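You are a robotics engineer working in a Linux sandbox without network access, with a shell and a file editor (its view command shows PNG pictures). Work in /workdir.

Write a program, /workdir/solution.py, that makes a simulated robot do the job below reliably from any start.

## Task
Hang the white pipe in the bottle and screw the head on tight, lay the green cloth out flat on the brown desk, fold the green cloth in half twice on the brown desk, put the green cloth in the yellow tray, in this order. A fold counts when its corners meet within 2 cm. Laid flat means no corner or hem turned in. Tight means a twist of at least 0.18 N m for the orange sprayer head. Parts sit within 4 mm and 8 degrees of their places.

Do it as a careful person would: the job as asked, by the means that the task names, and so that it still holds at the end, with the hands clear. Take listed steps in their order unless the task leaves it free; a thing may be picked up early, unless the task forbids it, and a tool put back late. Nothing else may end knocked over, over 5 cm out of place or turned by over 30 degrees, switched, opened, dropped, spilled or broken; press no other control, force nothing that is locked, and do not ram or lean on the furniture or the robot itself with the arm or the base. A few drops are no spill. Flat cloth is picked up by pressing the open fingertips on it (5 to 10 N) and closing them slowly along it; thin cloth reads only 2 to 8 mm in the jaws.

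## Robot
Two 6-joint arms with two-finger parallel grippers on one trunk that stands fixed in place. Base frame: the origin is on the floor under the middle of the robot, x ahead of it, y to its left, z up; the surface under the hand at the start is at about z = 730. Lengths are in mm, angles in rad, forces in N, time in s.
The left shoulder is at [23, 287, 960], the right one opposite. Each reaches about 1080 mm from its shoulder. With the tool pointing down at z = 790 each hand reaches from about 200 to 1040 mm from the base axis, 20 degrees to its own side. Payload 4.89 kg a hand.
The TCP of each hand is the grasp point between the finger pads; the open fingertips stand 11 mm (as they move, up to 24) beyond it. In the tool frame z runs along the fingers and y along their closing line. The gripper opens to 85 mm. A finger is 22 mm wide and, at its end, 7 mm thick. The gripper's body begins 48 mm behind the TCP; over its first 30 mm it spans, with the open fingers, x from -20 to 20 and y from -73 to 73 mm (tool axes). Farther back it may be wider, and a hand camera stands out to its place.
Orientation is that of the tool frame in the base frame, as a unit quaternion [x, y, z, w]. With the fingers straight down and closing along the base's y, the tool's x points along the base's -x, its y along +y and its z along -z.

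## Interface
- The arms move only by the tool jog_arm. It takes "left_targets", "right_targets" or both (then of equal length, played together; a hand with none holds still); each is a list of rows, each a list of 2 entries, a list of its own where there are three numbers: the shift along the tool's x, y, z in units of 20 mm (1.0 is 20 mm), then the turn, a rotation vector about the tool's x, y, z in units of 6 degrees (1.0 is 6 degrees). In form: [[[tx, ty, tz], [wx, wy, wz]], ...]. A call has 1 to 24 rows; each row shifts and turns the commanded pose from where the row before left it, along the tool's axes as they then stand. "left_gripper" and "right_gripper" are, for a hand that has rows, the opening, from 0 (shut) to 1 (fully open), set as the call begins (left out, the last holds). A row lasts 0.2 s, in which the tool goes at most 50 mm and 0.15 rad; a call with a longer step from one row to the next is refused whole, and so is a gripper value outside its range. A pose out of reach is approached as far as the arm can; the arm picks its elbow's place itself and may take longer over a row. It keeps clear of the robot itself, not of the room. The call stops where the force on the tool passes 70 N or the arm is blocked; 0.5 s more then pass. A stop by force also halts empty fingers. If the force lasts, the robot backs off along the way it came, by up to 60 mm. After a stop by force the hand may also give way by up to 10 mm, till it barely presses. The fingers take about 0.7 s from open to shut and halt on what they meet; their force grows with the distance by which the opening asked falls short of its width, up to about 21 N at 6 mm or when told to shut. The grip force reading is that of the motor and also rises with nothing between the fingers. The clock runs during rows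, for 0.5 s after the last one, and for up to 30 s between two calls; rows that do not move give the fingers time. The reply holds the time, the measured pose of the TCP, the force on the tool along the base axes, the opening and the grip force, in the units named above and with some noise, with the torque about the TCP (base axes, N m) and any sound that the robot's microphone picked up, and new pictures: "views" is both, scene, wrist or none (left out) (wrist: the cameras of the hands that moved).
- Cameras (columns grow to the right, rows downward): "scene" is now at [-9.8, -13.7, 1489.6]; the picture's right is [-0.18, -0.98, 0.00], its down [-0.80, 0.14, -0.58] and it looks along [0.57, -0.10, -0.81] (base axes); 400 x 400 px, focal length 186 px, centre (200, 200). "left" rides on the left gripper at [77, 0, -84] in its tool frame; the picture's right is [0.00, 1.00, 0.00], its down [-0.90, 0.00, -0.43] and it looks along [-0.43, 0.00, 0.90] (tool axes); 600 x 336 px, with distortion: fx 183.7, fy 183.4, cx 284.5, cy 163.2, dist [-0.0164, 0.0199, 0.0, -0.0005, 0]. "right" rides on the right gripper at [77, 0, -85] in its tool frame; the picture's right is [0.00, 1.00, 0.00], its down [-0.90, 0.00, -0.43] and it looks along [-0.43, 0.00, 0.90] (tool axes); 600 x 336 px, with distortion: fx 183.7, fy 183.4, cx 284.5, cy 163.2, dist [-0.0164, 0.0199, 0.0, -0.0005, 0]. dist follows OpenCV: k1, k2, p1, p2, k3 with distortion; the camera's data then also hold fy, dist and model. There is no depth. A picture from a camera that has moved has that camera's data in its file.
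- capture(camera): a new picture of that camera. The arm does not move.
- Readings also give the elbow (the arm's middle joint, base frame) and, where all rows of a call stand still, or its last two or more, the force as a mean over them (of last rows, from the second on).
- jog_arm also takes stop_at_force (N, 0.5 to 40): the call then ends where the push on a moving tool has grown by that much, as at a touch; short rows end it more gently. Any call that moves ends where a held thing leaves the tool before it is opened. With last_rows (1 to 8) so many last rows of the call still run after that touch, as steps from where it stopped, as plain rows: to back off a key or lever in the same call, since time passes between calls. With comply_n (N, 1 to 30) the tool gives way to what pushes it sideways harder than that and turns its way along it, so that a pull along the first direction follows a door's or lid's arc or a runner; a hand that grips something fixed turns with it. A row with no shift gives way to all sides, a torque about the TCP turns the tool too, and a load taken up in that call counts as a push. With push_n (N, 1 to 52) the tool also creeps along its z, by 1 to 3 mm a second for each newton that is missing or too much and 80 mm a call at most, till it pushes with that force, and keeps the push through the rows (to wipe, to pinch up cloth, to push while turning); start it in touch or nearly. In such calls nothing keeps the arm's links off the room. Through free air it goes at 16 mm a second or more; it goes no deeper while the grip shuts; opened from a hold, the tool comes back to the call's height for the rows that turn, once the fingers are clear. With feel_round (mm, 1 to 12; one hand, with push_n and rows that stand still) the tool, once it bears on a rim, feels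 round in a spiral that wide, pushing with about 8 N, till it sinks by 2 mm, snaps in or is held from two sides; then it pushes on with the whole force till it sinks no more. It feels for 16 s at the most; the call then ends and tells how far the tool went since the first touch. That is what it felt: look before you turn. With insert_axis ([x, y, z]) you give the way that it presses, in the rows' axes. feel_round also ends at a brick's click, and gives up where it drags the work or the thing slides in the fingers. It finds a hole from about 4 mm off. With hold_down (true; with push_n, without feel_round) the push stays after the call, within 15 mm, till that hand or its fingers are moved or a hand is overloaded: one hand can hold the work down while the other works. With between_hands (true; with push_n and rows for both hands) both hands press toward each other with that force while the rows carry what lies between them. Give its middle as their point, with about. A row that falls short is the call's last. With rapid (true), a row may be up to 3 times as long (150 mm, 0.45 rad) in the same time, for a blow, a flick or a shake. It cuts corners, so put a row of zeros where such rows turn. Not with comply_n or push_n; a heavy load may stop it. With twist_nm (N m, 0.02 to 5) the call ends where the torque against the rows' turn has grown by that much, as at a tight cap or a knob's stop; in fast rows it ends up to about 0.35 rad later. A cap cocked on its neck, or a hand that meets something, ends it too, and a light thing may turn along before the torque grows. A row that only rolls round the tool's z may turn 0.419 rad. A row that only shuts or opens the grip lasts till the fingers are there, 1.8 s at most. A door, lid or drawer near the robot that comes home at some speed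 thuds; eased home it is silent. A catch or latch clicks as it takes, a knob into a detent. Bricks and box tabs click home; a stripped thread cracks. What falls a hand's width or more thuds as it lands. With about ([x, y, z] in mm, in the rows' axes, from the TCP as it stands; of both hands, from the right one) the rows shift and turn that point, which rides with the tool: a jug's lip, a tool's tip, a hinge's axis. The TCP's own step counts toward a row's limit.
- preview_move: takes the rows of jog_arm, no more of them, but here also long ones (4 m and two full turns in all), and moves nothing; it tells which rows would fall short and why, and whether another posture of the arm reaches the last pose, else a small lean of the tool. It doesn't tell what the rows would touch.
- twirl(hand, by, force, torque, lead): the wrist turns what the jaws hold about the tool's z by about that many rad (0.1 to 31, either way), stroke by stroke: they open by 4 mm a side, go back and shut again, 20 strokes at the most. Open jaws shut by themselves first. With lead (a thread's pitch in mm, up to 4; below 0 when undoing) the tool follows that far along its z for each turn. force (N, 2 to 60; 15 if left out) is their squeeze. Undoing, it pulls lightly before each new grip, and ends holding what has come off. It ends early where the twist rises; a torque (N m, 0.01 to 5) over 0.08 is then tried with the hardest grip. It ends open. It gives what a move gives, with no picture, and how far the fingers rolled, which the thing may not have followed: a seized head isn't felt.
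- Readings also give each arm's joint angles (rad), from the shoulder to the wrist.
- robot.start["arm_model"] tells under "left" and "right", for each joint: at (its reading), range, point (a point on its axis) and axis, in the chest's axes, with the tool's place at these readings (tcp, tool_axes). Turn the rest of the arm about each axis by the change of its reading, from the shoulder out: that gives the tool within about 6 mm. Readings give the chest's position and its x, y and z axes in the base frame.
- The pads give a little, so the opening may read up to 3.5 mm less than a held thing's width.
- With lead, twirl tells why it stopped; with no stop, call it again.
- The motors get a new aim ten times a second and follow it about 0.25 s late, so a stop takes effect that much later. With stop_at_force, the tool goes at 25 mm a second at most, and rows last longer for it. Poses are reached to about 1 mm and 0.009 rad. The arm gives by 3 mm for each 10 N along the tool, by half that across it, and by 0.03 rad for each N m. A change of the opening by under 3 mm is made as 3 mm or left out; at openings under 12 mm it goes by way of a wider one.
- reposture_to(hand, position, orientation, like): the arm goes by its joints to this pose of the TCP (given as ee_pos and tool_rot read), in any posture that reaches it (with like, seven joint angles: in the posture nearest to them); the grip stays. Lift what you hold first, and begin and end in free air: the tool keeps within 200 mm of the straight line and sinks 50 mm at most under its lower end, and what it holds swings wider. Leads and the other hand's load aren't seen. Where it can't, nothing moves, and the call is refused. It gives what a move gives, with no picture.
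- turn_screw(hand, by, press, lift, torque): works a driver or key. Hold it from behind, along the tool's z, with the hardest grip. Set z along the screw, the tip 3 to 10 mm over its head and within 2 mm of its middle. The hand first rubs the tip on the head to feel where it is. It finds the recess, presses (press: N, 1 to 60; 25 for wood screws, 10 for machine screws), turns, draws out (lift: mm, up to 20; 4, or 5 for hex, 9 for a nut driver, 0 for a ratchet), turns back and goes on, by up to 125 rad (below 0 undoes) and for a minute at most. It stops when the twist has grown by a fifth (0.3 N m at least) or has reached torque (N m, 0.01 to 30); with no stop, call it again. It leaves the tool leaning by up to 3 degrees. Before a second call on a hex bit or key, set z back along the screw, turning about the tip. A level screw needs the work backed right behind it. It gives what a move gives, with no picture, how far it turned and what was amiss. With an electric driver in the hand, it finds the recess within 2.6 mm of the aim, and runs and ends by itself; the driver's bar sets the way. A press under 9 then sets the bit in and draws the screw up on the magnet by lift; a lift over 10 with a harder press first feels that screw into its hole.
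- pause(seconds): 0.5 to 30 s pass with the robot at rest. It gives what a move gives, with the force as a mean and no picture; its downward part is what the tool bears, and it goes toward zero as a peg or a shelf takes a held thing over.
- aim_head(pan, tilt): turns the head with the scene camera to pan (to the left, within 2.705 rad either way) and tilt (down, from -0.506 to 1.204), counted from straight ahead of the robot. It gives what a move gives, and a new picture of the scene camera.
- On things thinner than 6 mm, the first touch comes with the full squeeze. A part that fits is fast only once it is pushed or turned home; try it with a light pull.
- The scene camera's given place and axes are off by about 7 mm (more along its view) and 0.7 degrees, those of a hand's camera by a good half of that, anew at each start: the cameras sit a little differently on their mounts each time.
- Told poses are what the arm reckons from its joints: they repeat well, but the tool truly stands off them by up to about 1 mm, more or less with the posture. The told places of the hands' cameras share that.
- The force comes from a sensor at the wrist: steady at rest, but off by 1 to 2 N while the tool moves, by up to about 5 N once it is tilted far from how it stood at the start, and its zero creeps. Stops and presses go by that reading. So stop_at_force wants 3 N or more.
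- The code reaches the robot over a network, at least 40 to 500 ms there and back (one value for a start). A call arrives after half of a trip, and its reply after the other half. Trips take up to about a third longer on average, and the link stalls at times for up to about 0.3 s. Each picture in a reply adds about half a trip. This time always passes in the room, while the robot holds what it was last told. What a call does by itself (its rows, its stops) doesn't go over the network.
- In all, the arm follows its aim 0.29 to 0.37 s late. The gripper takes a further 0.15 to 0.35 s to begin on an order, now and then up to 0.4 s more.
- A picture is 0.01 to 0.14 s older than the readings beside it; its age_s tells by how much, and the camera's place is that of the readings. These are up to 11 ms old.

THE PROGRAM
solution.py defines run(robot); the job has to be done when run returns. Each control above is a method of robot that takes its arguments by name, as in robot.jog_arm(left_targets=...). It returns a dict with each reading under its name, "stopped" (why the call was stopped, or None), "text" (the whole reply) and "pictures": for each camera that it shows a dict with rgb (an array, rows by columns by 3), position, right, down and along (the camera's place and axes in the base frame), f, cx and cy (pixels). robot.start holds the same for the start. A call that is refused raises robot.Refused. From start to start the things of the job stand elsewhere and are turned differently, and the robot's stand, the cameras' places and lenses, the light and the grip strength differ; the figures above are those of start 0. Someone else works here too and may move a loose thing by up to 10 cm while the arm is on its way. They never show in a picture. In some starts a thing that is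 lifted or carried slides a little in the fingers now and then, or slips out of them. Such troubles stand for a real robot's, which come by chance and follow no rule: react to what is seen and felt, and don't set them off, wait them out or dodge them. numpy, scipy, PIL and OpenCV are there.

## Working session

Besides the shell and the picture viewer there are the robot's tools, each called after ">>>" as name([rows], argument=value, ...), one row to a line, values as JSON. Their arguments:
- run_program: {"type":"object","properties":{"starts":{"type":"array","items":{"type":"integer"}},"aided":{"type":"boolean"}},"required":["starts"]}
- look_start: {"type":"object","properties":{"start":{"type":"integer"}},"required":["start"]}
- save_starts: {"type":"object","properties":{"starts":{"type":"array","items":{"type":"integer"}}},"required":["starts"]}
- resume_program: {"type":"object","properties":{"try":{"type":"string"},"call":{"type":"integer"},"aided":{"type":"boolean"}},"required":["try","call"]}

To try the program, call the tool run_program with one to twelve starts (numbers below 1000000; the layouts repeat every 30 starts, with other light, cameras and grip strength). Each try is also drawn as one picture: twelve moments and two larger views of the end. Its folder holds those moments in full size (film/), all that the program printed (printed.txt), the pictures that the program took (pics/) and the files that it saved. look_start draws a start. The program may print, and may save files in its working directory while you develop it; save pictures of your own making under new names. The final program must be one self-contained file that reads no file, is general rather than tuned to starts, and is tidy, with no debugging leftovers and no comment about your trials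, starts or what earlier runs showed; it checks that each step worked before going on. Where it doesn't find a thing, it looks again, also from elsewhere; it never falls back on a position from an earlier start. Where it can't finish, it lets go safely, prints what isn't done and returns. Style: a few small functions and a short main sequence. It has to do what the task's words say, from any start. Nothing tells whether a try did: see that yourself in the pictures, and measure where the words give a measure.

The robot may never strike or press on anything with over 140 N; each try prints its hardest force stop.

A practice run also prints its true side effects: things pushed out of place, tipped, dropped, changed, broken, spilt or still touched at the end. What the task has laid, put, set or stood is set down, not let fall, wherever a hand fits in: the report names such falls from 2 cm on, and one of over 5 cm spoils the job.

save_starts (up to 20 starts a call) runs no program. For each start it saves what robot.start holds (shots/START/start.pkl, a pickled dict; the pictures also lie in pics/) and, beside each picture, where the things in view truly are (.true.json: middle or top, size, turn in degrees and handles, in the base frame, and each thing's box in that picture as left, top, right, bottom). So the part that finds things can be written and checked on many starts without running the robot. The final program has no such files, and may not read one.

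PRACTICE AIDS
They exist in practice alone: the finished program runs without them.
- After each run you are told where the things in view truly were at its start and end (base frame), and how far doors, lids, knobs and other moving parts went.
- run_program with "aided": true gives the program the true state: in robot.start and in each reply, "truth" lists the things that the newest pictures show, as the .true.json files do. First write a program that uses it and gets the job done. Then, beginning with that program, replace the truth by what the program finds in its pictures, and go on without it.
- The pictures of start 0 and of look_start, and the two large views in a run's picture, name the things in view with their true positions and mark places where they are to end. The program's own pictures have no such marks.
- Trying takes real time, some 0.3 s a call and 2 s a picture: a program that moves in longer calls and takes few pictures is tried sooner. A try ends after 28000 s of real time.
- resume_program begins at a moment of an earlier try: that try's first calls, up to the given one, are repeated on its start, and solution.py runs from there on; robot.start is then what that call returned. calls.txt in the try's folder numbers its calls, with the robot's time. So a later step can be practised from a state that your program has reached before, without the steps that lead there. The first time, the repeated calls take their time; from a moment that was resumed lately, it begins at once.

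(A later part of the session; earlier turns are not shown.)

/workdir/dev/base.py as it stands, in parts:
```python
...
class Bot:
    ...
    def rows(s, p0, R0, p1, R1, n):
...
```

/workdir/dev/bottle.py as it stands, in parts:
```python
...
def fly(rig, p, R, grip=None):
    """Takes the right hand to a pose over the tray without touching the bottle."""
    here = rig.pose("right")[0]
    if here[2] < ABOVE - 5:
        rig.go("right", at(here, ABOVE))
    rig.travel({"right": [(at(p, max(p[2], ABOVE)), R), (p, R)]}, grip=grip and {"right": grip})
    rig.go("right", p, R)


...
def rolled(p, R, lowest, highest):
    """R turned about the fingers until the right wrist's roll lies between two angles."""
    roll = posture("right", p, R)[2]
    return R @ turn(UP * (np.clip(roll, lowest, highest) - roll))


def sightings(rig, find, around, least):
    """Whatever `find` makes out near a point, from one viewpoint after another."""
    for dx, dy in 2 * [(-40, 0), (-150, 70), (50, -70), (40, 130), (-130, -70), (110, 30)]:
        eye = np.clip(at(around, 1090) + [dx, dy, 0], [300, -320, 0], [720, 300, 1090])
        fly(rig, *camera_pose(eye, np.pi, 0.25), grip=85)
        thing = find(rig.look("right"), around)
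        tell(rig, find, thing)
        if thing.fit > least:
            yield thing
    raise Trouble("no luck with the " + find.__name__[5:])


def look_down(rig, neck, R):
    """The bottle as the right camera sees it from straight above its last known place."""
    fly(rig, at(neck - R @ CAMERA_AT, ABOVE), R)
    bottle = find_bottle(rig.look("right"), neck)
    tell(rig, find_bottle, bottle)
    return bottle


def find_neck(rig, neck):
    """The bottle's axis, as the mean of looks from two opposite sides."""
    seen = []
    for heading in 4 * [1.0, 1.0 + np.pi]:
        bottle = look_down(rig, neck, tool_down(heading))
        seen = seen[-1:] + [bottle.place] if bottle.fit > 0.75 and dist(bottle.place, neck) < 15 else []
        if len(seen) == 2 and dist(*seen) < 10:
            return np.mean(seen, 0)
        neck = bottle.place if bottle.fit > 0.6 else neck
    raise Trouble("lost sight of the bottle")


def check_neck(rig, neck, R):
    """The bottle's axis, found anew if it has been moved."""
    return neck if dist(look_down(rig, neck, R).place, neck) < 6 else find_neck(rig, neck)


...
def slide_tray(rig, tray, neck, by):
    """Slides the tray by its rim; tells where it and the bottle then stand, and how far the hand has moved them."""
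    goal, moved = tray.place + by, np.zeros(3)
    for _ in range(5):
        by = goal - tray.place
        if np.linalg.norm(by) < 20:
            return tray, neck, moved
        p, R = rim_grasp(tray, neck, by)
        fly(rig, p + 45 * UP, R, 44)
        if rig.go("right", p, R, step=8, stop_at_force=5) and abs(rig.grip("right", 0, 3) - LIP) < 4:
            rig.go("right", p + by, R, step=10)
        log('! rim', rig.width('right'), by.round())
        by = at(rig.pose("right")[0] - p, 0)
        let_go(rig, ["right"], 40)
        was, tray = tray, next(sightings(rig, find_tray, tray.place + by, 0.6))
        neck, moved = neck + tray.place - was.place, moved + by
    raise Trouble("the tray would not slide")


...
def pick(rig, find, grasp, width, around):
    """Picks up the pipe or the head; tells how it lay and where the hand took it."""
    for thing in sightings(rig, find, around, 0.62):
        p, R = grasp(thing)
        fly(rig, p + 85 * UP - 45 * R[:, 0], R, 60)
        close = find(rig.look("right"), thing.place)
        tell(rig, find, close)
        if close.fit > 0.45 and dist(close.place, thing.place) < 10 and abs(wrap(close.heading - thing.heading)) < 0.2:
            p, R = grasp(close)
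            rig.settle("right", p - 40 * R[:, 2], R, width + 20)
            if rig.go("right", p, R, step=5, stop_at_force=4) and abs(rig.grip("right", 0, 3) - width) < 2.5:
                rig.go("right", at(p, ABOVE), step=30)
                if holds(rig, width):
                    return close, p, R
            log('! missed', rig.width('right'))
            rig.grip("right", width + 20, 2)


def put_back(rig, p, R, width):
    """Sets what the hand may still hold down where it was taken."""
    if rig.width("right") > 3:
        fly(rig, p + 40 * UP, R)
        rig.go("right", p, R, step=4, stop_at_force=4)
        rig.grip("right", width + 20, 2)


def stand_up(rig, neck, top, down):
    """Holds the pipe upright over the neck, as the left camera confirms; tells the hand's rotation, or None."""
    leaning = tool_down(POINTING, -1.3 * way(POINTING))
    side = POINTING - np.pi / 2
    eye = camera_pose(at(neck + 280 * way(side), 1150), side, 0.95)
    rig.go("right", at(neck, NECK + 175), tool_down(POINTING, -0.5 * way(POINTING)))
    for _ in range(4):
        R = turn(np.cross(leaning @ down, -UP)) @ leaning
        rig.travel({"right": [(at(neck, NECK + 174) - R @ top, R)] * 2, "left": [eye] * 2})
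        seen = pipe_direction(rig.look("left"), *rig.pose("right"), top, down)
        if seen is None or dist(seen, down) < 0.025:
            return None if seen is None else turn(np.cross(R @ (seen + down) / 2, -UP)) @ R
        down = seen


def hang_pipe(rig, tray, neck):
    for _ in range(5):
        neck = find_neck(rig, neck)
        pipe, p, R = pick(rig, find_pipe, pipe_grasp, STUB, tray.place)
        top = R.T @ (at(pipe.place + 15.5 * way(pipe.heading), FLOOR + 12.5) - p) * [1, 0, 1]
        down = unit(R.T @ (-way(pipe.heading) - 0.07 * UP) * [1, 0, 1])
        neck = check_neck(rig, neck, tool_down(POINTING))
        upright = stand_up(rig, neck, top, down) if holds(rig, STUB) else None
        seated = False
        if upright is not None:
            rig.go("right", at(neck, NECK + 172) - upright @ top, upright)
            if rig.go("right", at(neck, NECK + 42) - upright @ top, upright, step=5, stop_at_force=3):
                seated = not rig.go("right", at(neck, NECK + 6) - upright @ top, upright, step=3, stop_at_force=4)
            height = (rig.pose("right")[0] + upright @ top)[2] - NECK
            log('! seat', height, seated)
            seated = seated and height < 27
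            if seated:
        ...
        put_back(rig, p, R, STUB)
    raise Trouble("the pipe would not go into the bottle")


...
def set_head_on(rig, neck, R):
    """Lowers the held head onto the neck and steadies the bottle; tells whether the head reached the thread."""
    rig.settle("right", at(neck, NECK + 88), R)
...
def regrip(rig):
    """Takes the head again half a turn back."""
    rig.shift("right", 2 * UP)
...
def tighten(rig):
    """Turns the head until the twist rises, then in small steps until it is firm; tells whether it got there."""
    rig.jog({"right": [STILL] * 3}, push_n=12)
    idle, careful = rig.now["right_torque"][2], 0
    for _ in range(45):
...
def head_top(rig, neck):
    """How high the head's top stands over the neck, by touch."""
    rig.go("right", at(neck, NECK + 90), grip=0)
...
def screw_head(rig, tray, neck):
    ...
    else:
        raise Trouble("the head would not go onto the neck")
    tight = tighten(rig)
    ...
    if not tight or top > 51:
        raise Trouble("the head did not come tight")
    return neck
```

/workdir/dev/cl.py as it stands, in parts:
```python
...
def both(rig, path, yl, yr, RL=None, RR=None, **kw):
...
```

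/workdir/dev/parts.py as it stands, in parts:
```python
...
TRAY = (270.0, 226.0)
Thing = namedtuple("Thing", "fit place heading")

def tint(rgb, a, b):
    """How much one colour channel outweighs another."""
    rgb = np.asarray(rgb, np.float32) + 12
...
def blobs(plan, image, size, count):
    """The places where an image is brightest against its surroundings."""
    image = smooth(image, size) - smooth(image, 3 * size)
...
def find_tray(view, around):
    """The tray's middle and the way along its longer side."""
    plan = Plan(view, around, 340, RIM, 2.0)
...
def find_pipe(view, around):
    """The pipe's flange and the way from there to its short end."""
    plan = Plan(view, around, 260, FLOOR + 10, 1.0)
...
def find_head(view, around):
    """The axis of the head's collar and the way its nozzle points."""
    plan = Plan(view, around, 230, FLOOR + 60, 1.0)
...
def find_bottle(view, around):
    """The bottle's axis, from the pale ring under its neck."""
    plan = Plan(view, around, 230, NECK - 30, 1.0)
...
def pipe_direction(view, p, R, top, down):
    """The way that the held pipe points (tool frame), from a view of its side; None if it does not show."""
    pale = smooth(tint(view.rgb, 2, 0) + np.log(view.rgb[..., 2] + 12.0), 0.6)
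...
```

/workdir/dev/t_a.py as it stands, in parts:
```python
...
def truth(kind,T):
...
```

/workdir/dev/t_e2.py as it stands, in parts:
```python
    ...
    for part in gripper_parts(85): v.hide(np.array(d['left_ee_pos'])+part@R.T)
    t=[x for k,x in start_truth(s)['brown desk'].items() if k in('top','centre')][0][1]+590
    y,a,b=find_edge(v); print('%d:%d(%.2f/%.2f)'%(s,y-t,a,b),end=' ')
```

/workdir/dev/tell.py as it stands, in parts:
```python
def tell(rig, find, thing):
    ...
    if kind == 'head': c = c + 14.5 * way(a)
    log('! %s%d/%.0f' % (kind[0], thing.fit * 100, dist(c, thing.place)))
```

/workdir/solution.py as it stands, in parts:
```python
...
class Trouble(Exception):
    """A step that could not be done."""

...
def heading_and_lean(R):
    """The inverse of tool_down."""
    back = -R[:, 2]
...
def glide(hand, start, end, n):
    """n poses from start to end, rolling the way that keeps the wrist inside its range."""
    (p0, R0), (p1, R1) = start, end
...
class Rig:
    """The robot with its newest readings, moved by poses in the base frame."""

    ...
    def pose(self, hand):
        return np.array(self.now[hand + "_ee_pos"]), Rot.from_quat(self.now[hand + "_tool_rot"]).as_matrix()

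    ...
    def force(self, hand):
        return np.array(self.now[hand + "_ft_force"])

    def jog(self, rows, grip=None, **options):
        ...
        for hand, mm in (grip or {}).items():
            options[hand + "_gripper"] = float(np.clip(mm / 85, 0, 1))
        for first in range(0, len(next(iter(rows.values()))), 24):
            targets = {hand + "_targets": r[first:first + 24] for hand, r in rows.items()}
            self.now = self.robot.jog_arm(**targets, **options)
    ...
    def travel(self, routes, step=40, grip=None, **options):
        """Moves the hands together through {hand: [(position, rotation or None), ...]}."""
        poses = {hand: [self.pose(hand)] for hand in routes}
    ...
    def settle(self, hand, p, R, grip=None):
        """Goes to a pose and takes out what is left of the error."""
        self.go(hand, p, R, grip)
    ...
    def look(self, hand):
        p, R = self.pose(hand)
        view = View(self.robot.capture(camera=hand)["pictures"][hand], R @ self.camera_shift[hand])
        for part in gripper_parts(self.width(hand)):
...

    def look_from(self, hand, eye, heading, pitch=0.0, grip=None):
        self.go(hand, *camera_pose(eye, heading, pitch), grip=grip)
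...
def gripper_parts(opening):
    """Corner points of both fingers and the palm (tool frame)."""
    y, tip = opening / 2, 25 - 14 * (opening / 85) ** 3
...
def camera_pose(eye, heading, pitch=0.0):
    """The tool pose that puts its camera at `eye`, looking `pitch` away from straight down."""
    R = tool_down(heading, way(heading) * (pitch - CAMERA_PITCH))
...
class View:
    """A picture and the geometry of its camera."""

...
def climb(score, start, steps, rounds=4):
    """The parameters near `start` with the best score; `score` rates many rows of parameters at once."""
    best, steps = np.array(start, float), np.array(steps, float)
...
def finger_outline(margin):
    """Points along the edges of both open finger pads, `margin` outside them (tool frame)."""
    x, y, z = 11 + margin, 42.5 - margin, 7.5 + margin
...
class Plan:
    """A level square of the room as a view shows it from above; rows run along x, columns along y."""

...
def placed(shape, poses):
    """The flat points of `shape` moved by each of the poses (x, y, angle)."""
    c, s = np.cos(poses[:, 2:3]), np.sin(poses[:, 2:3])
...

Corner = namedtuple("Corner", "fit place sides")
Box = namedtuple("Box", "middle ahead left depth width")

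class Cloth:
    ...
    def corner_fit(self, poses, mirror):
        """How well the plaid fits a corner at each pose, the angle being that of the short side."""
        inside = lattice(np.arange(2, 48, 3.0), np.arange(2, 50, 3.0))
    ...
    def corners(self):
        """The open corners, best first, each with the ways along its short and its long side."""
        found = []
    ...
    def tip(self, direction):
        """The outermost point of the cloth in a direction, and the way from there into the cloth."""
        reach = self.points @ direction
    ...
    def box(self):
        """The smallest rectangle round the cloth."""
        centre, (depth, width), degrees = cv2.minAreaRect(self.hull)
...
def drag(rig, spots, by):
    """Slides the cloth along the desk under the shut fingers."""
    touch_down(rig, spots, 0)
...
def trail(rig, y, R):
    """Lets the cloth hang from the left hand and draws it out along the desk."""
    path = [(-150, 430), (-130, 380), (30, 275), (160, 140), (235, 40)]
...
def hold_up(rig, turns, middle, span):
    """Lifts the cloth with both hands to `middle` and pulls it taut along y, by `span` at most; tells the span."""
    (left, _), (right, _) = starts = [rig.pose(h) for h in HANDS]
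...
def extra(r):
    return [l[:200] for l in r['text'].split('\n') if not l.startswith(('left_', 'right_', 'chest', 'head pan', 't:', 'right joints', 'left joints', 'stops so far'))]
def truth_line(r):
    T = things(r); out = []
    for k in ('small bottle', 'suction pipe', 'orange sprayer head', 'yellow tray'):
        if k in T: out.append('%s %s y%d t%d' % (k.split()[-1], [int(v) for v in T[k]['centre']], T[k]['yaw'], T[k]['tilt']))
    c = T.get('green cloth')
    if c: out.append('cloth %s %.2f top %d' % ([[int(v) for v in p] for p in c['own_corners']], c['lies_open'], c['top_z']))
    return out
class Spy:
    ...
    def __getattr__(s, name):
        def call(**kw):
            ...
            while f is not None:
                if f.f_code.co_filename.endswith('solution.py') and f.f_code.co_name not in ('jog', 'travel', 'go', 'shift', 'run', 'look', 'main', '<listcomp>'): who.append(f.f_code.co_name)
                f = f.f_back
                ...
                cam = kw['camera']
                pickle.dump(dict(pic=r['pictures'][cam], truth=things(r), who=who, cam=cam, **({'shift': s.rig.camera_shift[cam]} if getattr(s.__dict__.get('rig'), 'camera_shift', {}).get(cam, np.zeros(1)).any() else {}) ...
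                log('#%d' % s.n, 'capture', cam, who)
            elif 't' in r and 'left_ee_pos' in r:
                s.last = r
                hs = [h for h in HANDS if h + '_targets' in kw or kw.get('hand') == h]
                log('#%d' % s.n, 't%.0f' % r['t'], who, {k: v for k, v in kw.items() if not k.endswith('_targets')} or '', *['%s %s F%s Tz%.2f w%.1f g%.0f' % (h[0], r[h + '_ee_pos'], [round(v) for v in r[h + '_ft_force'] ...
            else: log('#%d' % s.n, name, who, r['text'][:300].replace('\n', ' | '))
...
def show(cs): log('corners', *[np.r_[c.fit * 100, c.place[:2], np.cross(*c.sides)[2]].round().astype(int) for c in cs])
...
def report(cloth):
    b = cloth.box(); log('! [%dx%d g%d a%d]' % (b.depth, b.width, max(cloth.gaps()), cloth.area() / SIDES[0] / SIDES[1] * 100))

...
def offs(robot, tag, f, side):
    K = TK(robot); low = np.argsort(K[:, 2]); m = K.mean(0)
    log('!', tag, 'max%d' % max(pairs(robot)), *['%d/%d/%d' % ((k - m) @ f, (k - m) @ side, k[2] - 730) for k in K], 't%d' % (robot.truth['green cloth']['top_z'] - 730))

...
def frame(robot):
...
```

View /workdir/tmp/m.png

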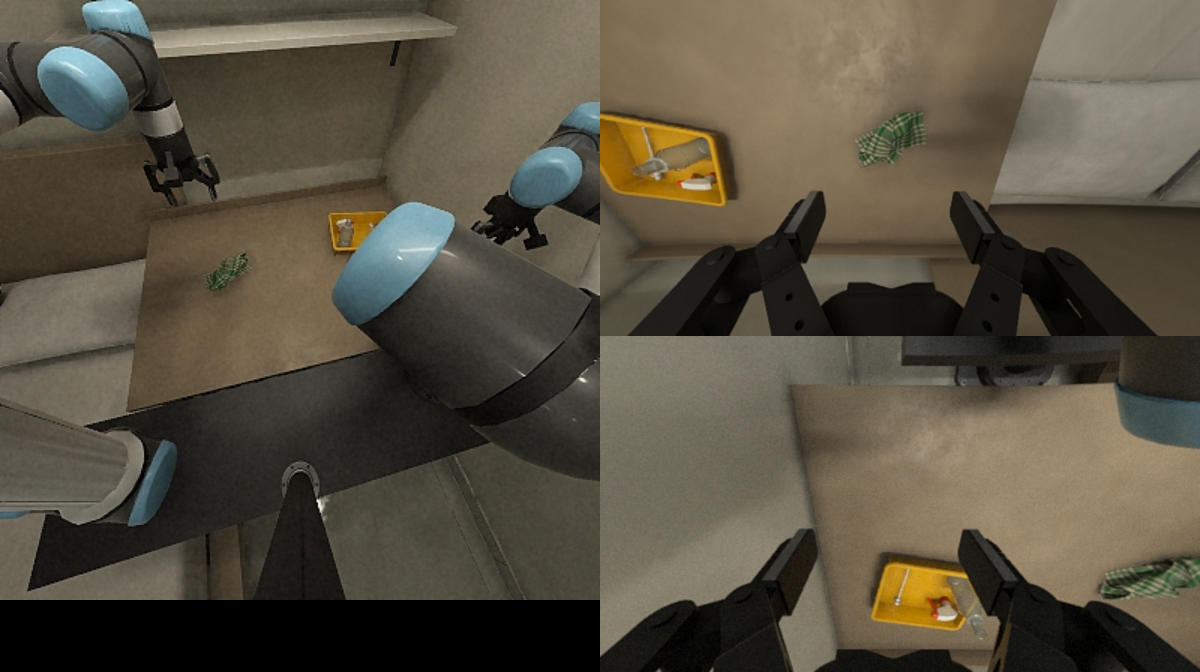

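```bash
mkdir -p /workdir/dev/f; cd /workdir/dev/f
cat > a_rig.py <<'E'
"""Puts the spray bottle together, then lays the cloth flat, folds it twice and puts it in the tray."""
from collections import namedtuple
from itertools import combinations

import cv2
import numpy as np
from scipy import ndimage
from scipy.spatial.transform import Rotation as Rot

X, Y, UP = np.eye(3)
HANDS = ("left", "right")
SIDE = {"left": 1, "right": -1}
STILL = [[0, 0, 0], [0, 0, 0]]
CAMERA_AT = np.array([77.0, 0.0, -84.5])
CAMERA_PITCH = 0.444
FINGERTIP = 25.0
DESK = 730.0
TOUCH = DESK + FINGERTIP


class Trouble(Exception):
    """A step that could not be done."""


# ---- Geometry

def unit(v):
    v = np.asarray(v, float)
    return v / max(np.linalg.norm(v), 1e-9)


def dist(a, b):
    return float(np.linalg.norm(np.subtract(a, b)))


def way(angle):
    return np.array([np.cos(angle), np.sin(angle), 0.0])


def bearing(v):
    return float(np.arctan2(v[1], v[0]))


def normal(direction):
    return np.cross(UP, direction)


def wrap(angle):
    return (angle + np.pi) % (2 * np.pi) - np.pi


def at(p, z):
    return np.array([p[0], p[1], z], float)


def turn(rotvec):
    return Rot.from_rotvec(rotvec).as_matrix()


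def lattice(*axes):
    return np.stack(np.meshgrid(*axes, indexing="ij"), -1).reshape(-1, len(axes))


def tool_down(heading, lean=(0, 0, 0)):
    """Fingers down, camera towards `heading`; the wrist then leans over by the level vector `lean` (rad)."""
    return turn(np.cross(UP, lean)) @ np.column_stack([way(heading), -way(heading + np.pi / 2), -UP])


def heading_and_lean(R):
    """The inverse of tool_down."""
    back = -R[:, 2]
    lean = unit(back * [1, 1, 0]) * np.arccos(np.clip(back[2], -1, 1))
    return bearing(turn(-np.cross(UP, lean)) @ R[:, 0]), lean


def across(direction, prefer=np.pi):
    """Fingers down, the jaws closing along a level direction, the camera near the heading `prefer`."""
    heading = bearing(direction) + np.pi / 2
    return tool_down(min((heading, heading + np.pi), key=lambda h: abs(wrap(h - prefer))))


def turned(R, was, becomes):
    return turn(UP * wrap(bearing(becomes) - bearing(was))) @ R


def tip_pose(tip, R):
    return tip - FINGERTIP * R[:, 2], R


def camera_pose(eye, heading, pitch=0.0):
    """The tool pose that puts its camera at `eye`, looking `pitch` away from straight down."""
    R = tool_down(heading, way(heading) * (pitch - CAMERA_PITCH))
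    return np.asarray(eye, float) - R @ CAMERA_AT, R


# ---- Moving

BASE = {hand: np.array([60.0, 420.0 * SIDE[hand], 960.0]) for hand in HANDS}
PARK = {"left": (np.array([430, 480, 1100]), tool_down(np.pi)), "right": (np.array([400, -140, 1100]), tool_down(np.pi))}
Posture = namedtuple("Posture", "stretch bend roll")


def posture(hand, p, R):
    """How far the arm stretches for a tool pose, and its last two joint angles."""
    wrist = p - 242 * R[:, 2] - BASE[hand]
    sideways = normal(way(bearing(wrist) + SIDE[hand] * np.arcsin(min(134 / np.hypot(*wrist[:2]), 1))))
    link = unit(np.cross(R[:, 2], sideways))
    return Posture(dist(wrist + 127 * SIDE[hand] * sideways, 100 * link), np.arccos(np.clip(R[:, 2] @ sideways, -1, 1)),
                   np.arctan2(np.cross(-link, R[:, 0]) @ R[:, 2], -link @ R[:, 0]))


def reachable(hand, p, R):
    stretch, bend, roll = posture(hand, p, R)
    return 230 < stretch < 800 and 0.3 < bend < np.pi - 0.3 and abs(roll) < 2.95


def glide(hand, start, end, n):
    """n poses from start to end, rolling the way that keeps the wrist inside its range."""
    (p0, R0), (p1, R1) = start, end
    (h0, lean0), (h1, lean1) = heading_and_lean(R0), heading_and_lean(R1)
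    roll = posture(hand, p0, R0).roll - posture(hand, p1, R1).roll
    h1 = h0 + roll + wrap(h1 - h0 - roll)
    return [(p0 + (p1 - p0) * s, tool_down(h0 + (h1 - h0) * s, lean0 + (lean1 - lean0) * s))
            for s in np.arange(1, n + 1) / n]


def to_rows(poses):
    return [[(R0.T @ (p1 - p0) / 20).tolist(), (Rot.from_matrix(R0.T @ R1).as_rotvec(degrees=True) / 6).tolist()]
            for (p0, R0), (p1, R1) in zip(poses, poses[1:])]


class Rig:
    """The robot with its newest readings, moved by poses in the base frame."""

    def __init__(self, robot):
        self.robot, self.now = robot, robot.start
        self.camera_shift = {h: camera_error(View(robot.start["pictures"][h]), *self.pose(h)) for h in HANDS}

    def pose(self, hand):
        return np.array(self.now[hand + "_ee_pos"]), Rot.from_quat(self.now[hand + "_tool_rot"]).as_matrix()

    def place(self, hand):
        return self.pose(hand)[0]

    def width(self, hand):
        return self.now[hand + "_width"]

    def jog(self, rows, grip=None, **options):
        """Plays {hand: rows} with the jaws opened to `grip` mm; tells whether the rows ran to their end."""
        if grip is not None:
            options.update({hand + "_gripper": grip / 85 for hand in rows})
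        for first in range(0, max(map(len, rows.values())), 24):
            self.now = self.robot.jog_arm(**{h + "_targets": r[first:first + 24] for h, r in rows.items()}, **options)
            if self.now["stopped"]:
                return False
        return True

    def travel(self, routes, step=40, **options):
        """Moves the hands together through {hand: [(position, rotation or None), ...]}, `step` mm a row."""
        poses = {hand: [self.pose(hand)] for hand in routes}
        for goals in zip(*routes.values()):
            legs, n = {}, 1
            for hand, (p, R) in zip(routes, goals):
                start = poses[hand][-1]
                legs[hand] = start, (np.asarray(p, float), start[1] if R is None else R)
                shift, spin = 12 * np.linalg.norm(to_rows([start] + glide(hand, *legs[hand], 12)), axis=2).max(axis=0)
                n = max(n, int(np.ceil(max(shift * 20 / step, spin / 1.35))))
            for hand in routes:
                poses[hand] += glide(hand, *legs[hand], n)
        return self.jog({hand: to_rows(poses[hand]) for hand in routes}, **options)

    def go(self, hand, p, R=None, **options):
        return self.travel({hand: [(p, R)]}, **options)

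    def settle(self, hand, p, R, grip=None):
        """Goes to a pose and takes out what is left of the error."""
        self.go(hand, p, R, grip=grip)
        self.go(hand, p, R)

    def shift(self, hands, by, **options):
        return self.travel({h: [(self.place(h) + by, None)] for h in hands}, **options)

    def withdraw(self, hand, mm, **options):
        self.shift([hand], -mm * self.pose(hand)[1][:, 2], **options)

    def park(self, hand):
        if dist(self.place(hand), PARK[hand][0]) > 10:
            self.go(hand, *PARK[hand])

    def grip(self, hand, mm, rows=2):
        self.jog({hand: [STILL] * rows}, mm)
        return self.width(hand)

    def let_go(self, hands, opening=50):
        self.jog({h: [STILL] * 2 for h in hands}, opening)
        self.shift(hands, 90 * UP)

    def look(self, hand):
        p, R = self.pose(hand)
        view = View(self.robot.capture(camera=hand)["pictures"][hand], R @ self.camera_shift[hand])
        for part in gripper_parts(self.width(hand)):
            view.hide(p + part @ R.T)
        return view

    def look_from(self, hand, eye, heading=np.pi, pitch=0.25):
        self.go(hand, *camera_pose(eye, heading, pitch), grip=85)
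        return self.look(hand)


E
cat > b_see.py <<'E'
# ---- Seeing

class View:
    """A picture and the geometry of its camera."""

    def __init__(self, picture, shift=0.0):
        self.rgb = np.asarray(picture["rgb"])
        self.eye = np.array(picture["position"], float) + shift
        self.axes = np.array([picture["right"], picture["down"], picture["along"]], float)
        self.focal = np.array([picture["f"], picture.get("fy", picture["f"])])
        self.centre = np.array([picture["cx"], picture["cy"]])
        self.lens = np.array(picture.get("dist", np.zeros(5)), float)
        self.clear = np.ones(self.rgb.shape[:2], np.float32)

    def pixels(self, points):
        c = (np.asarray(points, float) - self.eye) @ self.axes.T
        depth = np.maximum(c[..., 2], 1e-3)
        x, y = c[..., 0] / depth, c[..., 1] / depth
        k1, k2, p1, p2, k3 = self.lens
        r2 = np.minimum(x * x + y * y, 5.0)
        gain = 1 + r2 * (k1 + r2 * (k2 + r2 * k3))
        x, y = x * gain + 2 * p1 * x * y + p2 * (r2 + 2 * x * x), y * gain + p1 * (r2 + 2 * y * y) + 2 * p2 * x * y
        return np.stack([x, y], -1) * self.focal + self.centre

    def hide(self, points):
        cv2.fillConvexPoly(self.clear, cv2.convexHull(self.pixels(points).astype(np.int32)), 0)

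    def sample(self, points, image):
        uv = np.clip(self.pixels(points), -1e4, 1e4).astype(np.float32)
        return cv2.remap(image, uv[..., 0], uv[..., 1], cv2.INTER_LINEAR)


class Plan:
    """A level square of the room as a view shows it from above; rows run along x, columns along y."""

    def __init__(self, view, centre, half, z, pitch):
        self.origin, self.pitch = at(centre, z) - [half, half, 0], pitch
        n = int(2 * half / pitch) + 1
        self.points = self.place(np.indices((n, n)).transpose(1, 2, 0))
        self.rgb = view.sample(self.points, view.rgb).astype(np.float32)
        self.seen = view.sample(self.points, view.clear) > 0.99

    def place(self, cells):
        cells = np.asarray(cells, float)
        return self.origin + np.concatenate([cells, 0 * cells[..., :1]], -1) * self.pitch

    def read(self, image, points):
        cells = (np.asarray(points)[..., :2] - self.origin[:2]) / self.pitch
        return ndimage.map_coordinates(image, np.moveaxis(cells, -1, 0), order=1, output=np.float32)


def smooth(image, sigma):
    return cv2.GaussianBlur(np.asarray(image, np.float32), (0, 0), sigma)


def closed(mask, radius):
    disc = cv2.getStructuringElement(cv2.MORPH_ELLIPSE, (2 * radius + 1,) * 2)
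    return cv2.morphologyEx(mask.astype(np.uint8), cv2.MORPH_CLOSE, disc)


def biggest(mask):
    labels, _ = ndimage.label(mask)
    return labels == 1 + np.argmax(np.bincount(labels.ravel(), minlength=2)[1:])


def tint(rgb, a, b):
    """How much one colour channel outweighs another."""
    rgb = np.asarray(rgb, np.float32) + 12
    return np.log(rgb[..., a] / rgb[..., b])


def climb(score, start, steps, rounds):
    """The parameters near `start` with the best score; `score` rates many rows of parameters at once."""
    best, steps = np.array(start, float), np.array(steps, float)
    for _ in range(rounds):
        trials = best + lattice(*[np.arange(-3, 4)] * len(best)) * steps
        scores = score(trials)
        best, steps = trials[np.argmax(scores)], steps / 2.5
    return best, float(scores.max())


def placed(shape, poses):
    """The flat points of `shape` moved by each of the poses (x, y, angle)."""
    c, s = np.cos(poses[:, 2:3]), np.sin(poses[:, 2:3])
    u, v = np.transpose(shape)
    return np.stack([poses[:, :1] + c * u - s * v, poses[:, 1:2] + s * u + c * v], -1)


def gripper_parts(opening):
    """Corner points of both fingers and the palm (tool frame)."""
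    y, tip = opening / 2, FINGERTIP - 14 * (opening / 85) ** 3
    outline = (y - 2, tip), (y + 11, tip), (y + 40, tip - 52), (80, -62), (y - 4, -45)
    finger = np.array([[x, a, z] for x in (-14, 14) for a, z in outline])
    return finger, finger * [1, -1, 1], lattice([-38, 38], [-45, 45], [-55, -70])


def pad_outline(margin):
    """Points along the edges of both open finger pads, `margin` outside them (tool frame)."""
    x, y, z = 11 + margin, 42.5 - margin, 7.5 + margin
    edges = [([x, 44, z], [x, 47.5, z]), ([9, y, z], [-9, y, z]), ([-x, y, 5], [-x, y, -19])]
    half = np.vstack([np.linspace(a, b, 10) for a, b in edges])
    return np.vstack([half, half * [1, -1, 1]])


def camera_error(view, p, R):
    """How far a hand's camera sits off its told place (tool frame), from where the open fingers show."""
    light = np.log(smooth(view.rgb.mean(2), 0.6) + 8)

    def contrast(shifts, margin=0.7, cap=2.0):
        outer, inner = (view.sample(p + (pad_outline(m) - shifts[:, None]) @ R.T, light) for m in (margin, -margin))
        return np.minimum(outer - inner, cap).mean(1)

    trials = lattice(np.arange(-11, 12), np.arange(-11, 12), np.arange(-18, 19, 1.5))
    return climb(contrast, trials[np.argmax(contrast(trials, 1.2, 0.5))], [0.5, 0.5, 0.8], 4)[0]


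# ---- Finding the tray and the parts

FLOOR, RIM, NECK = DESK + 4, DESK + 53, DESK + 154
TRAY = (270.0, 226.0)
Thing = namedtuple("Thing", "fit place heading")


def blobs(plan, image, size, count):
    """The places where an image is brightest against its surroundings."""
    image = smooth(image, size) - smooth(image, 3 * size)
    cells = np.argwhere((image == ndimage.maximum_filter(image, 7)) & plan.seen)
    return plan.place(cells[np.argsort(-image[tuple(cells.T)])[:count]])


def match(plan, image, seeds, edges, step):
    """Fits edges (u0, v0, u1, v1) and their mirror images, each brighter by `step` on its left, round a seed."""
    ends = np.array(edges + [(u1, -v1, u0, -v0) for u0, v0, u1, v1 in edges], float).reshape(-1, 2, 2)
    points = np.vstack([np.linspace(a, b, 8) for a, b in ends])
    left = np.repeat([unit(b - a)[::-1] * [-1, 1] for a, b in ends], 8, 0)

    def contrasts(poses, gaps=(2.5, -5), cap=step):
        inner, outer = (plan.read(image, placed(points + gap * left, poses)) for gap in gaps)
        return np.clip((inner - outer) / cap, -1, 1).reshape(len(poses), len(ends), 8).mean(2)

    def fit(poses):
        each = contrasts(poses)
        return (each.mean(1) + each.min(1)) / 2

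    trials = [lattice([x], [y], np.arange(0, 2 * np.pi, 0.025)) for x, y, _ in seeds]
    starts = np.array([poses[np.argmax(contrasts(poses).mean(1))] for poses in trials])
    starts = starts[np.argsort(-contrasts(starts).mean(1))[:8]]
    pose, best = max((climb(fit, start, [2, 2, 0.03], 2) for start in starts), key=lambda result: result[1])
    pose, _ = climb(lambda poses: contrasts(poses, (2, -2), 9 * step).mean(1), pose, [1, 1, 0.015], 3)
    return Thing(best, at(pose, DESK), pose[2])


def yellow_patch(plan):
    return plan.points[biggest(closed((smooth(tint(plan.rgb, 0, 2), 0.7) > 0.8) & plan.seen, 3))]


def find_tray(view, around):
    """The tray's middle and the way along its longer side."""
    patch = yellow_patch(Plan(view, around, 340, RIM, 2.0))
    if len(patch) < 500:
        return Thing(0, at(around, DESK), 0)
    middle, sides, degrees = cv2.minAreaRect(patch[:, :2].astype(np.float32))
    fit = 1 - dist(sorted(sides, reverse=True), TRAY) / 40
    return Thing(fit, at(middle, DESK), np.radians(degrees + 90 * (sides[1] > sides[0])))


def find_pipe(view, around):
    """The pipe's flange and the way from there to its short end."""
    plan = Plan(view, around, 260, FLOOR + 10, 1.0)
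    pale = smooth(tint(plan.rgb, 2, 0) + 0.5 * np.log(plan.rgb[..., 2] + 12), 0.8)
    edges = [(-135, -2.5, -80, -2.5), (-75, -2.5, -20, -2.5), (-7, -9, 2, -9), (6, -6, 12, -6), (15.5, -4, 15.5, 0)]
    return match(plan, pale, blobs(plan, pale, 5, 60), edges, 0.8)


def find_head(view, around):
    """The axis of the head's collar and the way its nozzle points."""
    plan = Plan(view, around, 230, FLOOR + 60, 1.0)
    r, g, b = np.moveaxis(smooth(plan.rgb, 0.7) + 10, -1, 0)
    red = np.clip((r - g - 0.48 * (r - b)) / r / 0.15, 0, 1)
    white = np.clip(1 - (g - b) / r / 0.5, 0, 1) * (1 - red) - red
    edges = [(-58, -9, -36, -9), (-32, -9, -12, -9), (-7, -4, -7, 0), (3, -6.5, -3, -6.5)]
    nozzle = match(plan, white, blobs(plan, red, 4, 10), edges, 0.5)
    return nozzle._replace(place=nozzle.place - 42 * way(nozzle.heading))


def find_bottle(view, around):
    """The bottle's axis, from the pale ring under its neck."""
    plan = Plan(view, around, 230, NECK - 30, 1.0)
    light = np.log(smooth(plan.rgb[..., 2], 0.7) + 12)
    grey = np.clip(1 - abs(smooth(tint(plan.rgb, 0, 2), 1)) / 0.5, 0, 1) * plan.seen
    circle = np.array([way(a)[:2] for a in np.arange(0, 2 * np.pi, np.pi / 16)])

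    def ring(places, inner=14.5, outer=19.5, cap=0.3):
        pale, dark, plain = (plan.read(image, places[:, None, :2] + radius * circle)
                             for image, radius in ((light, inner), (light, outer), (grey, inner)))
        return np.minimum((pale - dark) / cap, np.minimum(3 * plain, 1)).mean(1)

    trials = plan.points[::2, ::2].reshape(-1, 3)
    start = trials[np.argmax(ring(trials))]
    place, _ = climb(lambda places: ring(places, 15.5, 18.5, 0.6), start[:2], [0.8, 0.8], 2)
    return Thing(ring(start[None])[0], at(place, DESK), 0)


def pipe_direction(view, p, R, top, down):
    """The way that the held pipe points (tool frame), from a view of its side; None if it does not show."""
    pale = smooth(tint(view.rgb, 2, 0) + np.log(view.rgb[..., 2] + 12.0), 0.6)
    poses = lattice(np.arange(-7, 7.5), [0], np.arctan2(down[2], down[0]) + np.arange(-0.5, 0.5, 0.008))
    poses[:, :2] = top[::2] + poses[:, :1] * [down[2], -down[0]]
    tube, left, right = (view.sample(p + placed(lattice(np.arange(40, 150, 4), [v]), poses) @ R.T[::2], pale)
                         for v in (0, 6, -6))
    ridge = np.clip(abs(2 * tube - left - right) - abs(left - right), 0, 0.3).mean(1)
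    angle = poses[np.argmax(ridge), 2]
    log('! pd%d/%.1f' % (ridge.max() * 100, np.degrees(wrap(angle - np.arctan2(down[2], down[0])))))  #dbg
    return np.array([np.cos(angle), 0, np.sin(angle)]) if ridge.max() > 0.12 else None


# ---- Finding the cloth

SIDES = (276.0, 314.0)
Corner = namedtuple("Corner", "fit place sides")
Box = namedtuple("Box", "middle ahead left depth width")


def find_edge(view, around):
    """The y where the brown of the desk ends on the left; None if that does not show."""
    plan = Plan(view, around, 200, DESK, 1.0)
    brown = smooth(tint(plan.rgb, 0, 2), 1.5)
    step = (np.clip(brown[:, :-6] - brown[:, 6:], -0.3, 0.3) * (plan.seen[:, :-6] & plan.seen[:, 6:])).mean(0)
    return plan.origin[1] + 3 + np.argmax(step) if step.max() > 0.04 else None


class Cloth:
    """The cloth as one view shows it: the desk points that it covers, and those of its corners that lie open."""

    def __init__(self, view, around):
        self.plan = plan = Plan(view, around, 330, DESK + 2, 2.0)
        rgb = smooth(plan.rgb, 0.5) + 4
        green, blue = np.log(rgb[..., 1] / rgb[..., 0]), np.log(rgb[..., 2] / rgb[..., 0])
        plain = plan.seen & (green < np.median(green[plan.seen]))
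        green, blue = green - np.median(green[plain]), blue - np.median(blue[plain])
        green = (green - 0.6 * np.maximum(smooth(blue, 1), 0)) * plan.seen
        strong = smooth(green, 1.5) > 0.15
        if strong.sum() < 150:
            raise Trouble("lost sight of the cloth")
        self.green = green / np.percentile(green[strong], 80)
        self.mask = self.outline()
        self.points = plan.place(np.argwhere(self.mask))
        self.middle = self.points.mean(0)
        self.area = len(self.points) * plan.pitch ** 2
        self.hull = cv2.convexHull(self.points[:, :2].astype(np.float32))

    def outline(self):
        """The green patches near the largest one, and the pale band between them."""
        labels, n = ndimage.label(closed(smooth(self.green, 0.7) > 0.3, 3))
        weight = ndimage.sum(self.green > 0.6, labels, np.arange(1, n + 1))
        near = np.unique(labels[ndimage.distance_transform_edt(labels != 1 + np.argmax(weight)) < 42])
        return closed(np.isin(labels, [k for k in near if k and weight[k - 1] > 15]), 36)

    def corner_fit(self, poses, mirror):
        """How well the plaid fits a corner at each pose, the angle being that of the short side."""
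        inside = lattice(np.arange(2, 48, 3.0), np.arange(2, 50, 3.0))
        rim = np.array([p for a in range(-8, 45, 6) for b in (-5, -11) for p in ((a, b), (b, a))])
        u, v = inside.T
        plaid = 0.7 * np.cos(2 * np.pi * (u - 15.5) / 16.3) * (u > 6) - np.cos(2 * np.pi * (v - 1.5) / 13.5)
        cloth, desk = (self.plan.read(self.green, placed(s * [1, mirror], poses)) for s in (inside, rim))
        cloth -= cloth.mean(1, keepdims=True)
        likeness = cloth @ unit(plaid - plaid.mean()) / (np.linalg.norm(cloth, axis=1) + 1e-6)
        return likeness - 2 * np.maximum(desk - 0.1, 0).mean(1)

    def corners(self):
        """The open corners, best first, each with the ways along its short and its long side."""
        found = []
        edge = max(cv2.findContours(self.mask, cv2.RETR_EXTERNAL, cv2.CHAIN_APPROX_NONE)[0], key=len)
        for point in self.plan.place(cv2.approxPolyDP(edge, 4, True)[:, 0, ::-1]):
            near = self.points[np.linalg.norm(self.points - point, axis=1) < 35]
            for mirror in (1, -1) if len(near) <= 420 else ():
                angle = bearing(near.mean(0) - point) - mirror * np.pi / 4
                trials = [*point[:2], angle] + lattice(*[np.arange(-12, 13, 3)] * 2, np.arange(-0.5, 0.55, 0.125))
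                start = trials[np.argmax(self.corner_fit(trials, mirror))]
                pose, fit = climb(lambda poses: self.corner_fit(poses, mirror), start, [0.8, 0.8, 0.03], 1)
                corner = Corner(fit, at(pose, DESK), (way(pose[2]), way(pose[2] + mirror * np.pi / 2)))
                beside = corner.place + 15 * corner.sides[0] - 25 * corner.sides[1]
                if fit > 0.3 and cv2.pointPolygonTest(self.hull, tuple(beside[:2].tolist()), False) <= 0:
                    found.append(corner)
        found.sort(key=lambda corner: -corner.fit)
        return [c for k, c in enumerate(found) if all(dist(c.place, better.place) > 35 for better in found[:k])]

    def tip(self, direction):
        """The outermost point of the cloth in a direction, and the way from there into the cloth."""
        reach = self.points @ direction
        tip = self.points[reach > reach.max() - 2].mean(0)
        return tip, unit(self.points[np.linalg.norm(self.points - tip, axis=1) < 45].mean(0) - tip)

    def corner_towards(self, direction):
        return self.tip(unit(direction))[0] + 6 * unit(direction)

    def box(self):
        """The smallest rectangle round the cloth."""
        centre, (depth, width), degrees = cv2.minAreaRect(self.hull)
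        ahead = way(np.radians(degrees))
        if abs(ahead[0]) < abs(ahead[1]):
            ahead, depth, width = normal(ahead), width, depth
        ahead = ahead * np.sign(ahead[0])
        return Box(at(centre, DESK), ahead, normal(ahead), depth, width)

    def gap(self):
        """How far the cloth stays from a corner of its box, at worst."""
        return max(np.linalg.norm(self.points[:, :2] - p, axis=1).min() for p in cv2.boxPoints(cv2.minAreaRect(self.hull)))


E
cat > c_bottle.py <<'E'
# ---- The tray

ABOVE = NECK + 100
STUB, BODY, LIP, BOTTLE = 10.8, 18.0, 14.5, 53.0


def fly(rig, p, R, grip=None):
    """Takes the right hand to a pose over the tray without touching the bottle."""
    if rig.place("right")[2] < ABOVE - 5:
        rig.go("right", at(rig.place("right"), ABOVE))
    rig.travel({"right": [(at(p, max(p[2], ABOVE)), R), (p, R)]}, grip=grip)
    rig.go("right", p, R)


def sightings(rig, find, around, least):
    """Whatever `find` makes out near a point, from one viewpoint after another."""
    for offset in 2 * [(-40, 0), (-150, 70), (50, -70), (40, 130), (-130, -70), (110, 30)]:
        eye = at(np.clip(around[:2] + offset, [300, -320], [720, 300]), DESK + 360)
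        fly(rig, *camera_pose(eye, np.pi, 0.25), grip=85)
        thing = find(rig.look("right"), around)
        tell(rig, find, thing)  #dbg
        if thing.fit > least:
            yield thing
    raise Trouble("could not get at the " + find.__name__.split("_")[1])


class Tray:
    """The tray, the bottle's neck in it, and the place where the tray belongs."""

    def __init__(self, rig):
        ahead = at(640 * X, DESK)
        patch = yellow_patch(Plan(View(rig.robot.start["pictures"]["scene"]), ahead, 560, RIM, 5.0))
        _, self.place, self.heading = next(sightings(rig, find_tray, patch.mean(0) if len(patch) else ahead, 0.6))
        self.neck = next(sightings(rig, find_bottle, self.place, 0.75)).place
        self.rig, self.home = rig, self.place

    def look(self, slid=0.0):
        """Finds the tray anew; where someone else has moved it to is where it belongs."""
        _, place, heading = next(sightings(self.rig, find_tray, self.place + slid, 0.6))
        if dist(place, self.place + slid) > 35:
            self.home = self.home + place - self.place - slid
        spin = wrap(2 * (heading - self.heading)) / 2
        self.neck = place + turn(UP * spin) @ (self.neck - self.place)
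        self.place, self.heading = place, heading

    def rim_grasp(self, by):
        """A place to take the rim that is clear of the bottle and in easy reach all the way."""
        def ease(grasp):
            p, R = grasp
            parts = np.array([[0, 40, -60], [0, -40, -60], [60, 0, -85]]) @ R.T
            clearance = min(dist(at(p + part, DESK), self.neck) for part in parts)
            in_reach = reachable("right", p, R) and reachable("right", p + by, R)
            return min(clearance, 150) + 0.2 * p[1] - 0.1 * p[0] + 999 * in_reach

        sides = [(way(self.heading + k * np.pi / 2), TRAY[k % 2] / 2 - 5) for k in range(4)]
        return max(((at(self.place + half * out + s * normal(out), RIM + 7), tool_down(bearing(out) + side))
                    for out, half in sides for s in (-40, 0, 40) for side in (np.pi / 2, -np.pi / 2)), key=ease)

    def slide(self, goal=None):
        """Slides the tray by its rim to a goal, or back to where it belongs."""
        rig = self.rig
        for _ in range(6):
            by = at((self.home if goal is None else goal)[:2] - self.place[:2], 0)
            if np.linalg.norm(by) < 20:
                return
            p, R = self.rim_grasp(by)
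            fly(rig, p + 45 * UP, R, 44)
            if rig.go("right", p, R, step=8, stop_at_force=5) and abs(rig.grip("right", 0, 3) - LIP) < 4:
                rig.go("right", p + by, R, step=10)
            log('! rim', rig.width('right'), by[:2].round())  #dbg
            slid = at(rig.place("right") - p, 0)
            rig.let_go(["right"], 40)
            self.look(slid)
        raise Trouble("the tray would not slide")


# ---- The bottle

POINTING = -2.9


def holds(rig, width):
    return abs(rig.width("right") - width) < 2.5


def rolled(p, R, lowest, highest):
    """R turned about the fingers until the right wrist's roll lies between two angles."""
    roll = posture("right", p, R).roll
    return R @ turn(UP * (np.clip(roll, lowest, highest) - roll))


def look_down(rig, neck, R):
    """The bottle as the right camera sees it from straight above its last known place."""
    fly(rig, at(neck - R @ CAMERA_AT, ABOVE), R)
    bottle = find_bottle(rig.look("right"), neck)  #dbg
    tell(rig, find_bottle, bottle); return bottle  #dbg
    return find_bottle(rig.look("right"), neck)


def find_neck(rig, neck):
    """The bottle's axis, as the mean of looks from two opposite sides."""
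    seen = []
    for heading in 4 * [1.0, 1.0 + np.pi]:
        bottle = look_down(rig, neck, tool_down(heading))
        seen = seen[-1:] + [bottle.place] if bottle.fit > 0.75 and dist(bottle.place, neck) < 15 else []
        if len(seen) == 2 and dist(*seen) < 10:
            return np.mean(seen, 0)
        neck = bottle.place if bottle.fit > 0.6 else neck
    raise Trouble("lost sight of the bottle")


def check_neck(rig, neck, R):
    """The bottle's axis, found anew if it has been moved."""
    return neck if dist(look_down(rig, neck, R).place, neck) < 6 else find_neck(rig, neck)


def pipe_grasp(pipe):
    out = way(pipe.heading)
    R = tool_down(pipe.heading, 0.2 * out)
    p = at(pipe.place + 19.5 * out - 13 * R[:, 2], FLOOR + 27.5)
    return p, rolled(p, R, -2.95, 2.95)


def head_grasp(head):
    p = at(head.place, FLOOR + 57)
    return p, min((tool_down(head.heading + a) for a in (0, np.pi)), key=lambda R: abs(posture("right", p, R).roll))


def pick(rig, find, least, grasp, width, around):
    """Picks up the pipe or the head; tells how it lay and where the hand took it."""
    for thing in sightings(rig, find, around, least):
        p, R = grasp(thing)
        fly(rig, p - 80 * R[:, 2], R, 60)
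        close = find(rig.look("right"), thing.place)
        tell(rig, find, close)  #dbg
        if close.fit < least - 0.15 or dist(close.place, thing.place) > 12 or abs(wrap(close.heading - thing.heading)) > 0.2:
            continue
        p, R = grasp(close)
        rig.settle("right", p - 40 * R[:, 2], R, width + 20)
        rig.go("right", p, R, step=5, stop_at_force=4)
        if dist(rig.place("right"), p) < 5 and abs(rig.grip("right", 0, 3) - width) < 2.5:
            rig.go("right", at(p, ABOVE), step=30)
            if holds(rig, width):
                return close, p, R
        log('! missed', rig.width('right'))  #dbg
        rig.grip("right", width + 20)


def put_back(rig, p, R, width):
    """Sets what the hand may still hold down where it was taken."""
    if rig.width("right") > 3:
        fly(rig, p + 40 * UP, R)
        rig.go("right", p, R, step=4, stop_at_force=4)
        rig.grip("right", width + 20)


def stand_up(rig, neck, top, down):
    """Holds the pipe upright over the neck, as the left camera confirms; tells the hand's rotation, or None."""
    leaning = tool_down(POINTING, -1.3 * way(POINTING))
    rig.go("right", at(neck, NECK + 190), tool_down(POINTING))
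    for _ in range(3):
        R = turn(np.cross(leaning @ down, -UP)) @ leaning
        rig.settle("right", at(neck, NECK + 172) - R @ top, R)
        view = rig.look_from("left", at(neck + 280 * Y, 1150), np.pi / 2, 0.95)
        seen = pipe_direction(view, *rig.pose("right"), top, down)
        if seen is None or dist(seen, down) < 0.022:
            break
        down = seen
    rig.park("left")
    return None if seen is None else R


def lower_pipe(rig, neck, top, R):
    """Lowers the pipe into the bottle and lets go if its flange comes to rest on the neck; tells whether it did."""
    seated = (rig.go("right", at(neck, NECK + 42) - R @ top, R, step=5, stop_at_force=3)
              and not rig.go("right", at(neck, NECK + 6) - R @ top, R, step=2, stop_at_force=4)
              and (rig.place("right") + R @ top)[2] < NECK + 27)
    log('! seat', (rig.place("right") + R @ top)[2] - NECK, seated)  #dbg
    if seated:
        rig.grip("right", 35)
    rig.go("right", at(rig.place("right"), NECK + (100 if seated else 190)), step=15)
    return seated


def hang_pipe(rig, tray):
    for _ in range(5):
        tray.neck = find_neck(rig, tray.neck)
        pipe, p, R = pick(rig, find_pipe, 0.72, pipe_grasp, STUB, tray.place)
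        top = R.T @ (at(pipe.place + 16 * way(pipe.heading), FLOOR + 12.5) - p) * [1, 0, 1]
        down = unit(R.T @ (-way(pipe.heading) - 0.07 * UP) * [1, 0, 1])
        tray.neck = check_neck(rig, tray.neck, tool_down(POINTING))
        upright = stand_up(rig, tray.neck, top, down) if holds(rig, STUB) else None
        if upright is not None and lower_pipe(rig, tray.neck, top, upright):
            return
        put_back(rig, p, R, STUB)
    raise Trouble("the pipe would not go into the bottle")


def hold_bottle(rig, neck):
    toward = way(bearing(neck - BASE["left"]) - 0.15)
    R = tool_down(bearing(-toward), -toward)
    p = at(neck, FLOOR + 84) - 8 * R[:, 2]
    rig.go("left", p - 130 * R[:, 2] + 40 * UP, R, grip=85)
    rig.settle("left", p - 70 * R[:, 2], R)
    rig.go("left", p, R, step=8, stop_at_force=6)
    return abs(rig.grip("left", 0, 3) - BOTTLE) < 4


def leave_bottle(rig):
    if rig.place("left")[2] < ABOVE:
        rig.grip("left", 85)
        rig.withdraw("left", 120)
        rig.park("left")


def head_height(rig):
    return rig.place("right")[2] - NECK


def set_head_on(rig, neck, R):
    """Lowers the held head onto the neck and steadies the bottle; tells whether the head reached the thread."""
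    rig.settle("right", at(neck, NECK + 88), R)
    touched = not rig.go("right", at(neck, NECK + 42), R, step=4, stop_at_force=5)
    log('! touch', head_height(rig))  #dbg
    if not (touched and holds(rig, BODY) and head_height(rig) < 65 and hold_bottle(rig, neck)):
        return False
    for _ in range(3):
        if head_height(rig) < 55.7:
            return head_height(rig) > 47
        sank = not rig.jog({"right": [STILL] * 3}, push_n=12, feel_round=5)
        log('! felt', head_height(rig), sank)  #dbg
        rig.go("right", at(neck, rig.place("right")[2] - 1))
        if sank:
            return head_height(rig) < 57
    return False


def twist(rig, angle, **options):
    n = int(np.ceil(angle / 0.2))
    return rig.jog({"right": [[[0, 0, 0], [0, 0, np.degrees(angle / n) / 6]]] * n + [STILL] * 2}, push_n=8, **options)


def regrip(rig):
    """Takes the head again half a turn back."""
    rig.shift(["right"], 2 * UP)
    rig.grip("right", 50)
    p, R = rig.pose("right")
    rig.travel({"right": [(p + 40 * UP, R @ turn(-UP * a)) for a in (0, np.pi / 2, np.pi)]})
    rig.settle("right", at(p, NECK + 68), R @ turn(-UP * np.pi))
    rig.go("right", at(p, NECK + 49), step=5, stop_at_force=5)
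    rig.grip("right", 0, 3)


def tighten(rig):
    """Turns the head until the twist rises, then in small steps until it is firm; tells whether it got there."""
    rig.jog({"right": [STILL] * 3}, push_n=12)
    idle, careful = rig.now["right_torque"][2], 0
    for _ in range(45):
        room = 2.92 - posture("right", *rig.pose("right")).roll
        if room < 0.1:
            regrip(rig)
        elif careful:
            twist(rig, 0.04)
            careful -= 1
            log('! T', rig.now["right_torque"][2] - idle)  #dbg
            if rig.now["right_torque"][2] - idle > 0.3:
                return True
        elif not twist(rig, min(room, 4.2), twist_nm=0.15):
            careful = 10
    return False


def head_top(rig, neck):
    """How high the head's top stands over the neck, by touch."""
    rig.go("right", at(neck, NECK + 90), grip=0)
    rig.go("right", at(neck, NECK + 60), step=3, stop_at_force=4)
    height = head_height(rig) - FINGERTIP
    rig.go("right", at(neck, ABOVE))
    log('! top', height)  #dbg
    return height


def screw_head(rig, tray):
    for _ in range(6):
        tray.neck = find_neck(rig, tray.neck)
        _, p, R = pick(rig, find_head, 0.62, head_grasp, BODY, tray.place)
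        wound = rolled(at(tray.neck, ABOVE), tool_down(np.pi), -2.85, -2.85)
        tray.neck = check_neck(rig, tray.neck, wound)
        if set_head_on(rig, tray.neck, wound):
            break
        rig.go("right", at(rig.place("right"), ABOVE + 10))
        leave_bottle(rig)
        put_back(rig, p, R, BODY)
    else:
        raise Trouble("the head would not go onto the neck")
    tight = tighten(rig)
    tray.neck = at(rig.place("right"), DESK)
    rig.shift(["right"], 2 * UP)
    rig.let_go(["right"])
    down = head_top(rig, tray.neck) < 51
    leave_bottle(rig)
    if not (tight and down):
        raise Trouble("the head did not come tight")


E
cat > d_cloth.py <<'E'
# ---- Handling the cloth

BENCH = at([530, 170], DESK)


def survey(rig, around, height, hand="left"):
    eye = at(np.clip(around[:2], [300, -150], [760, 650]), DESK + height)
    return Cloth(rig.look_from(hand, eye), around)


def find_cloth(rig):
    """The cloth, looked for from one place over the desk after another."""
    rig.park("right")
    for offset in (0, 0), (150, 200), (200, -150), (-150, 200), (-150, -150):
        try:
            cloth = survey(rig, BENCH + at(offset, 0), 440)
        except Trouble:
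            continue
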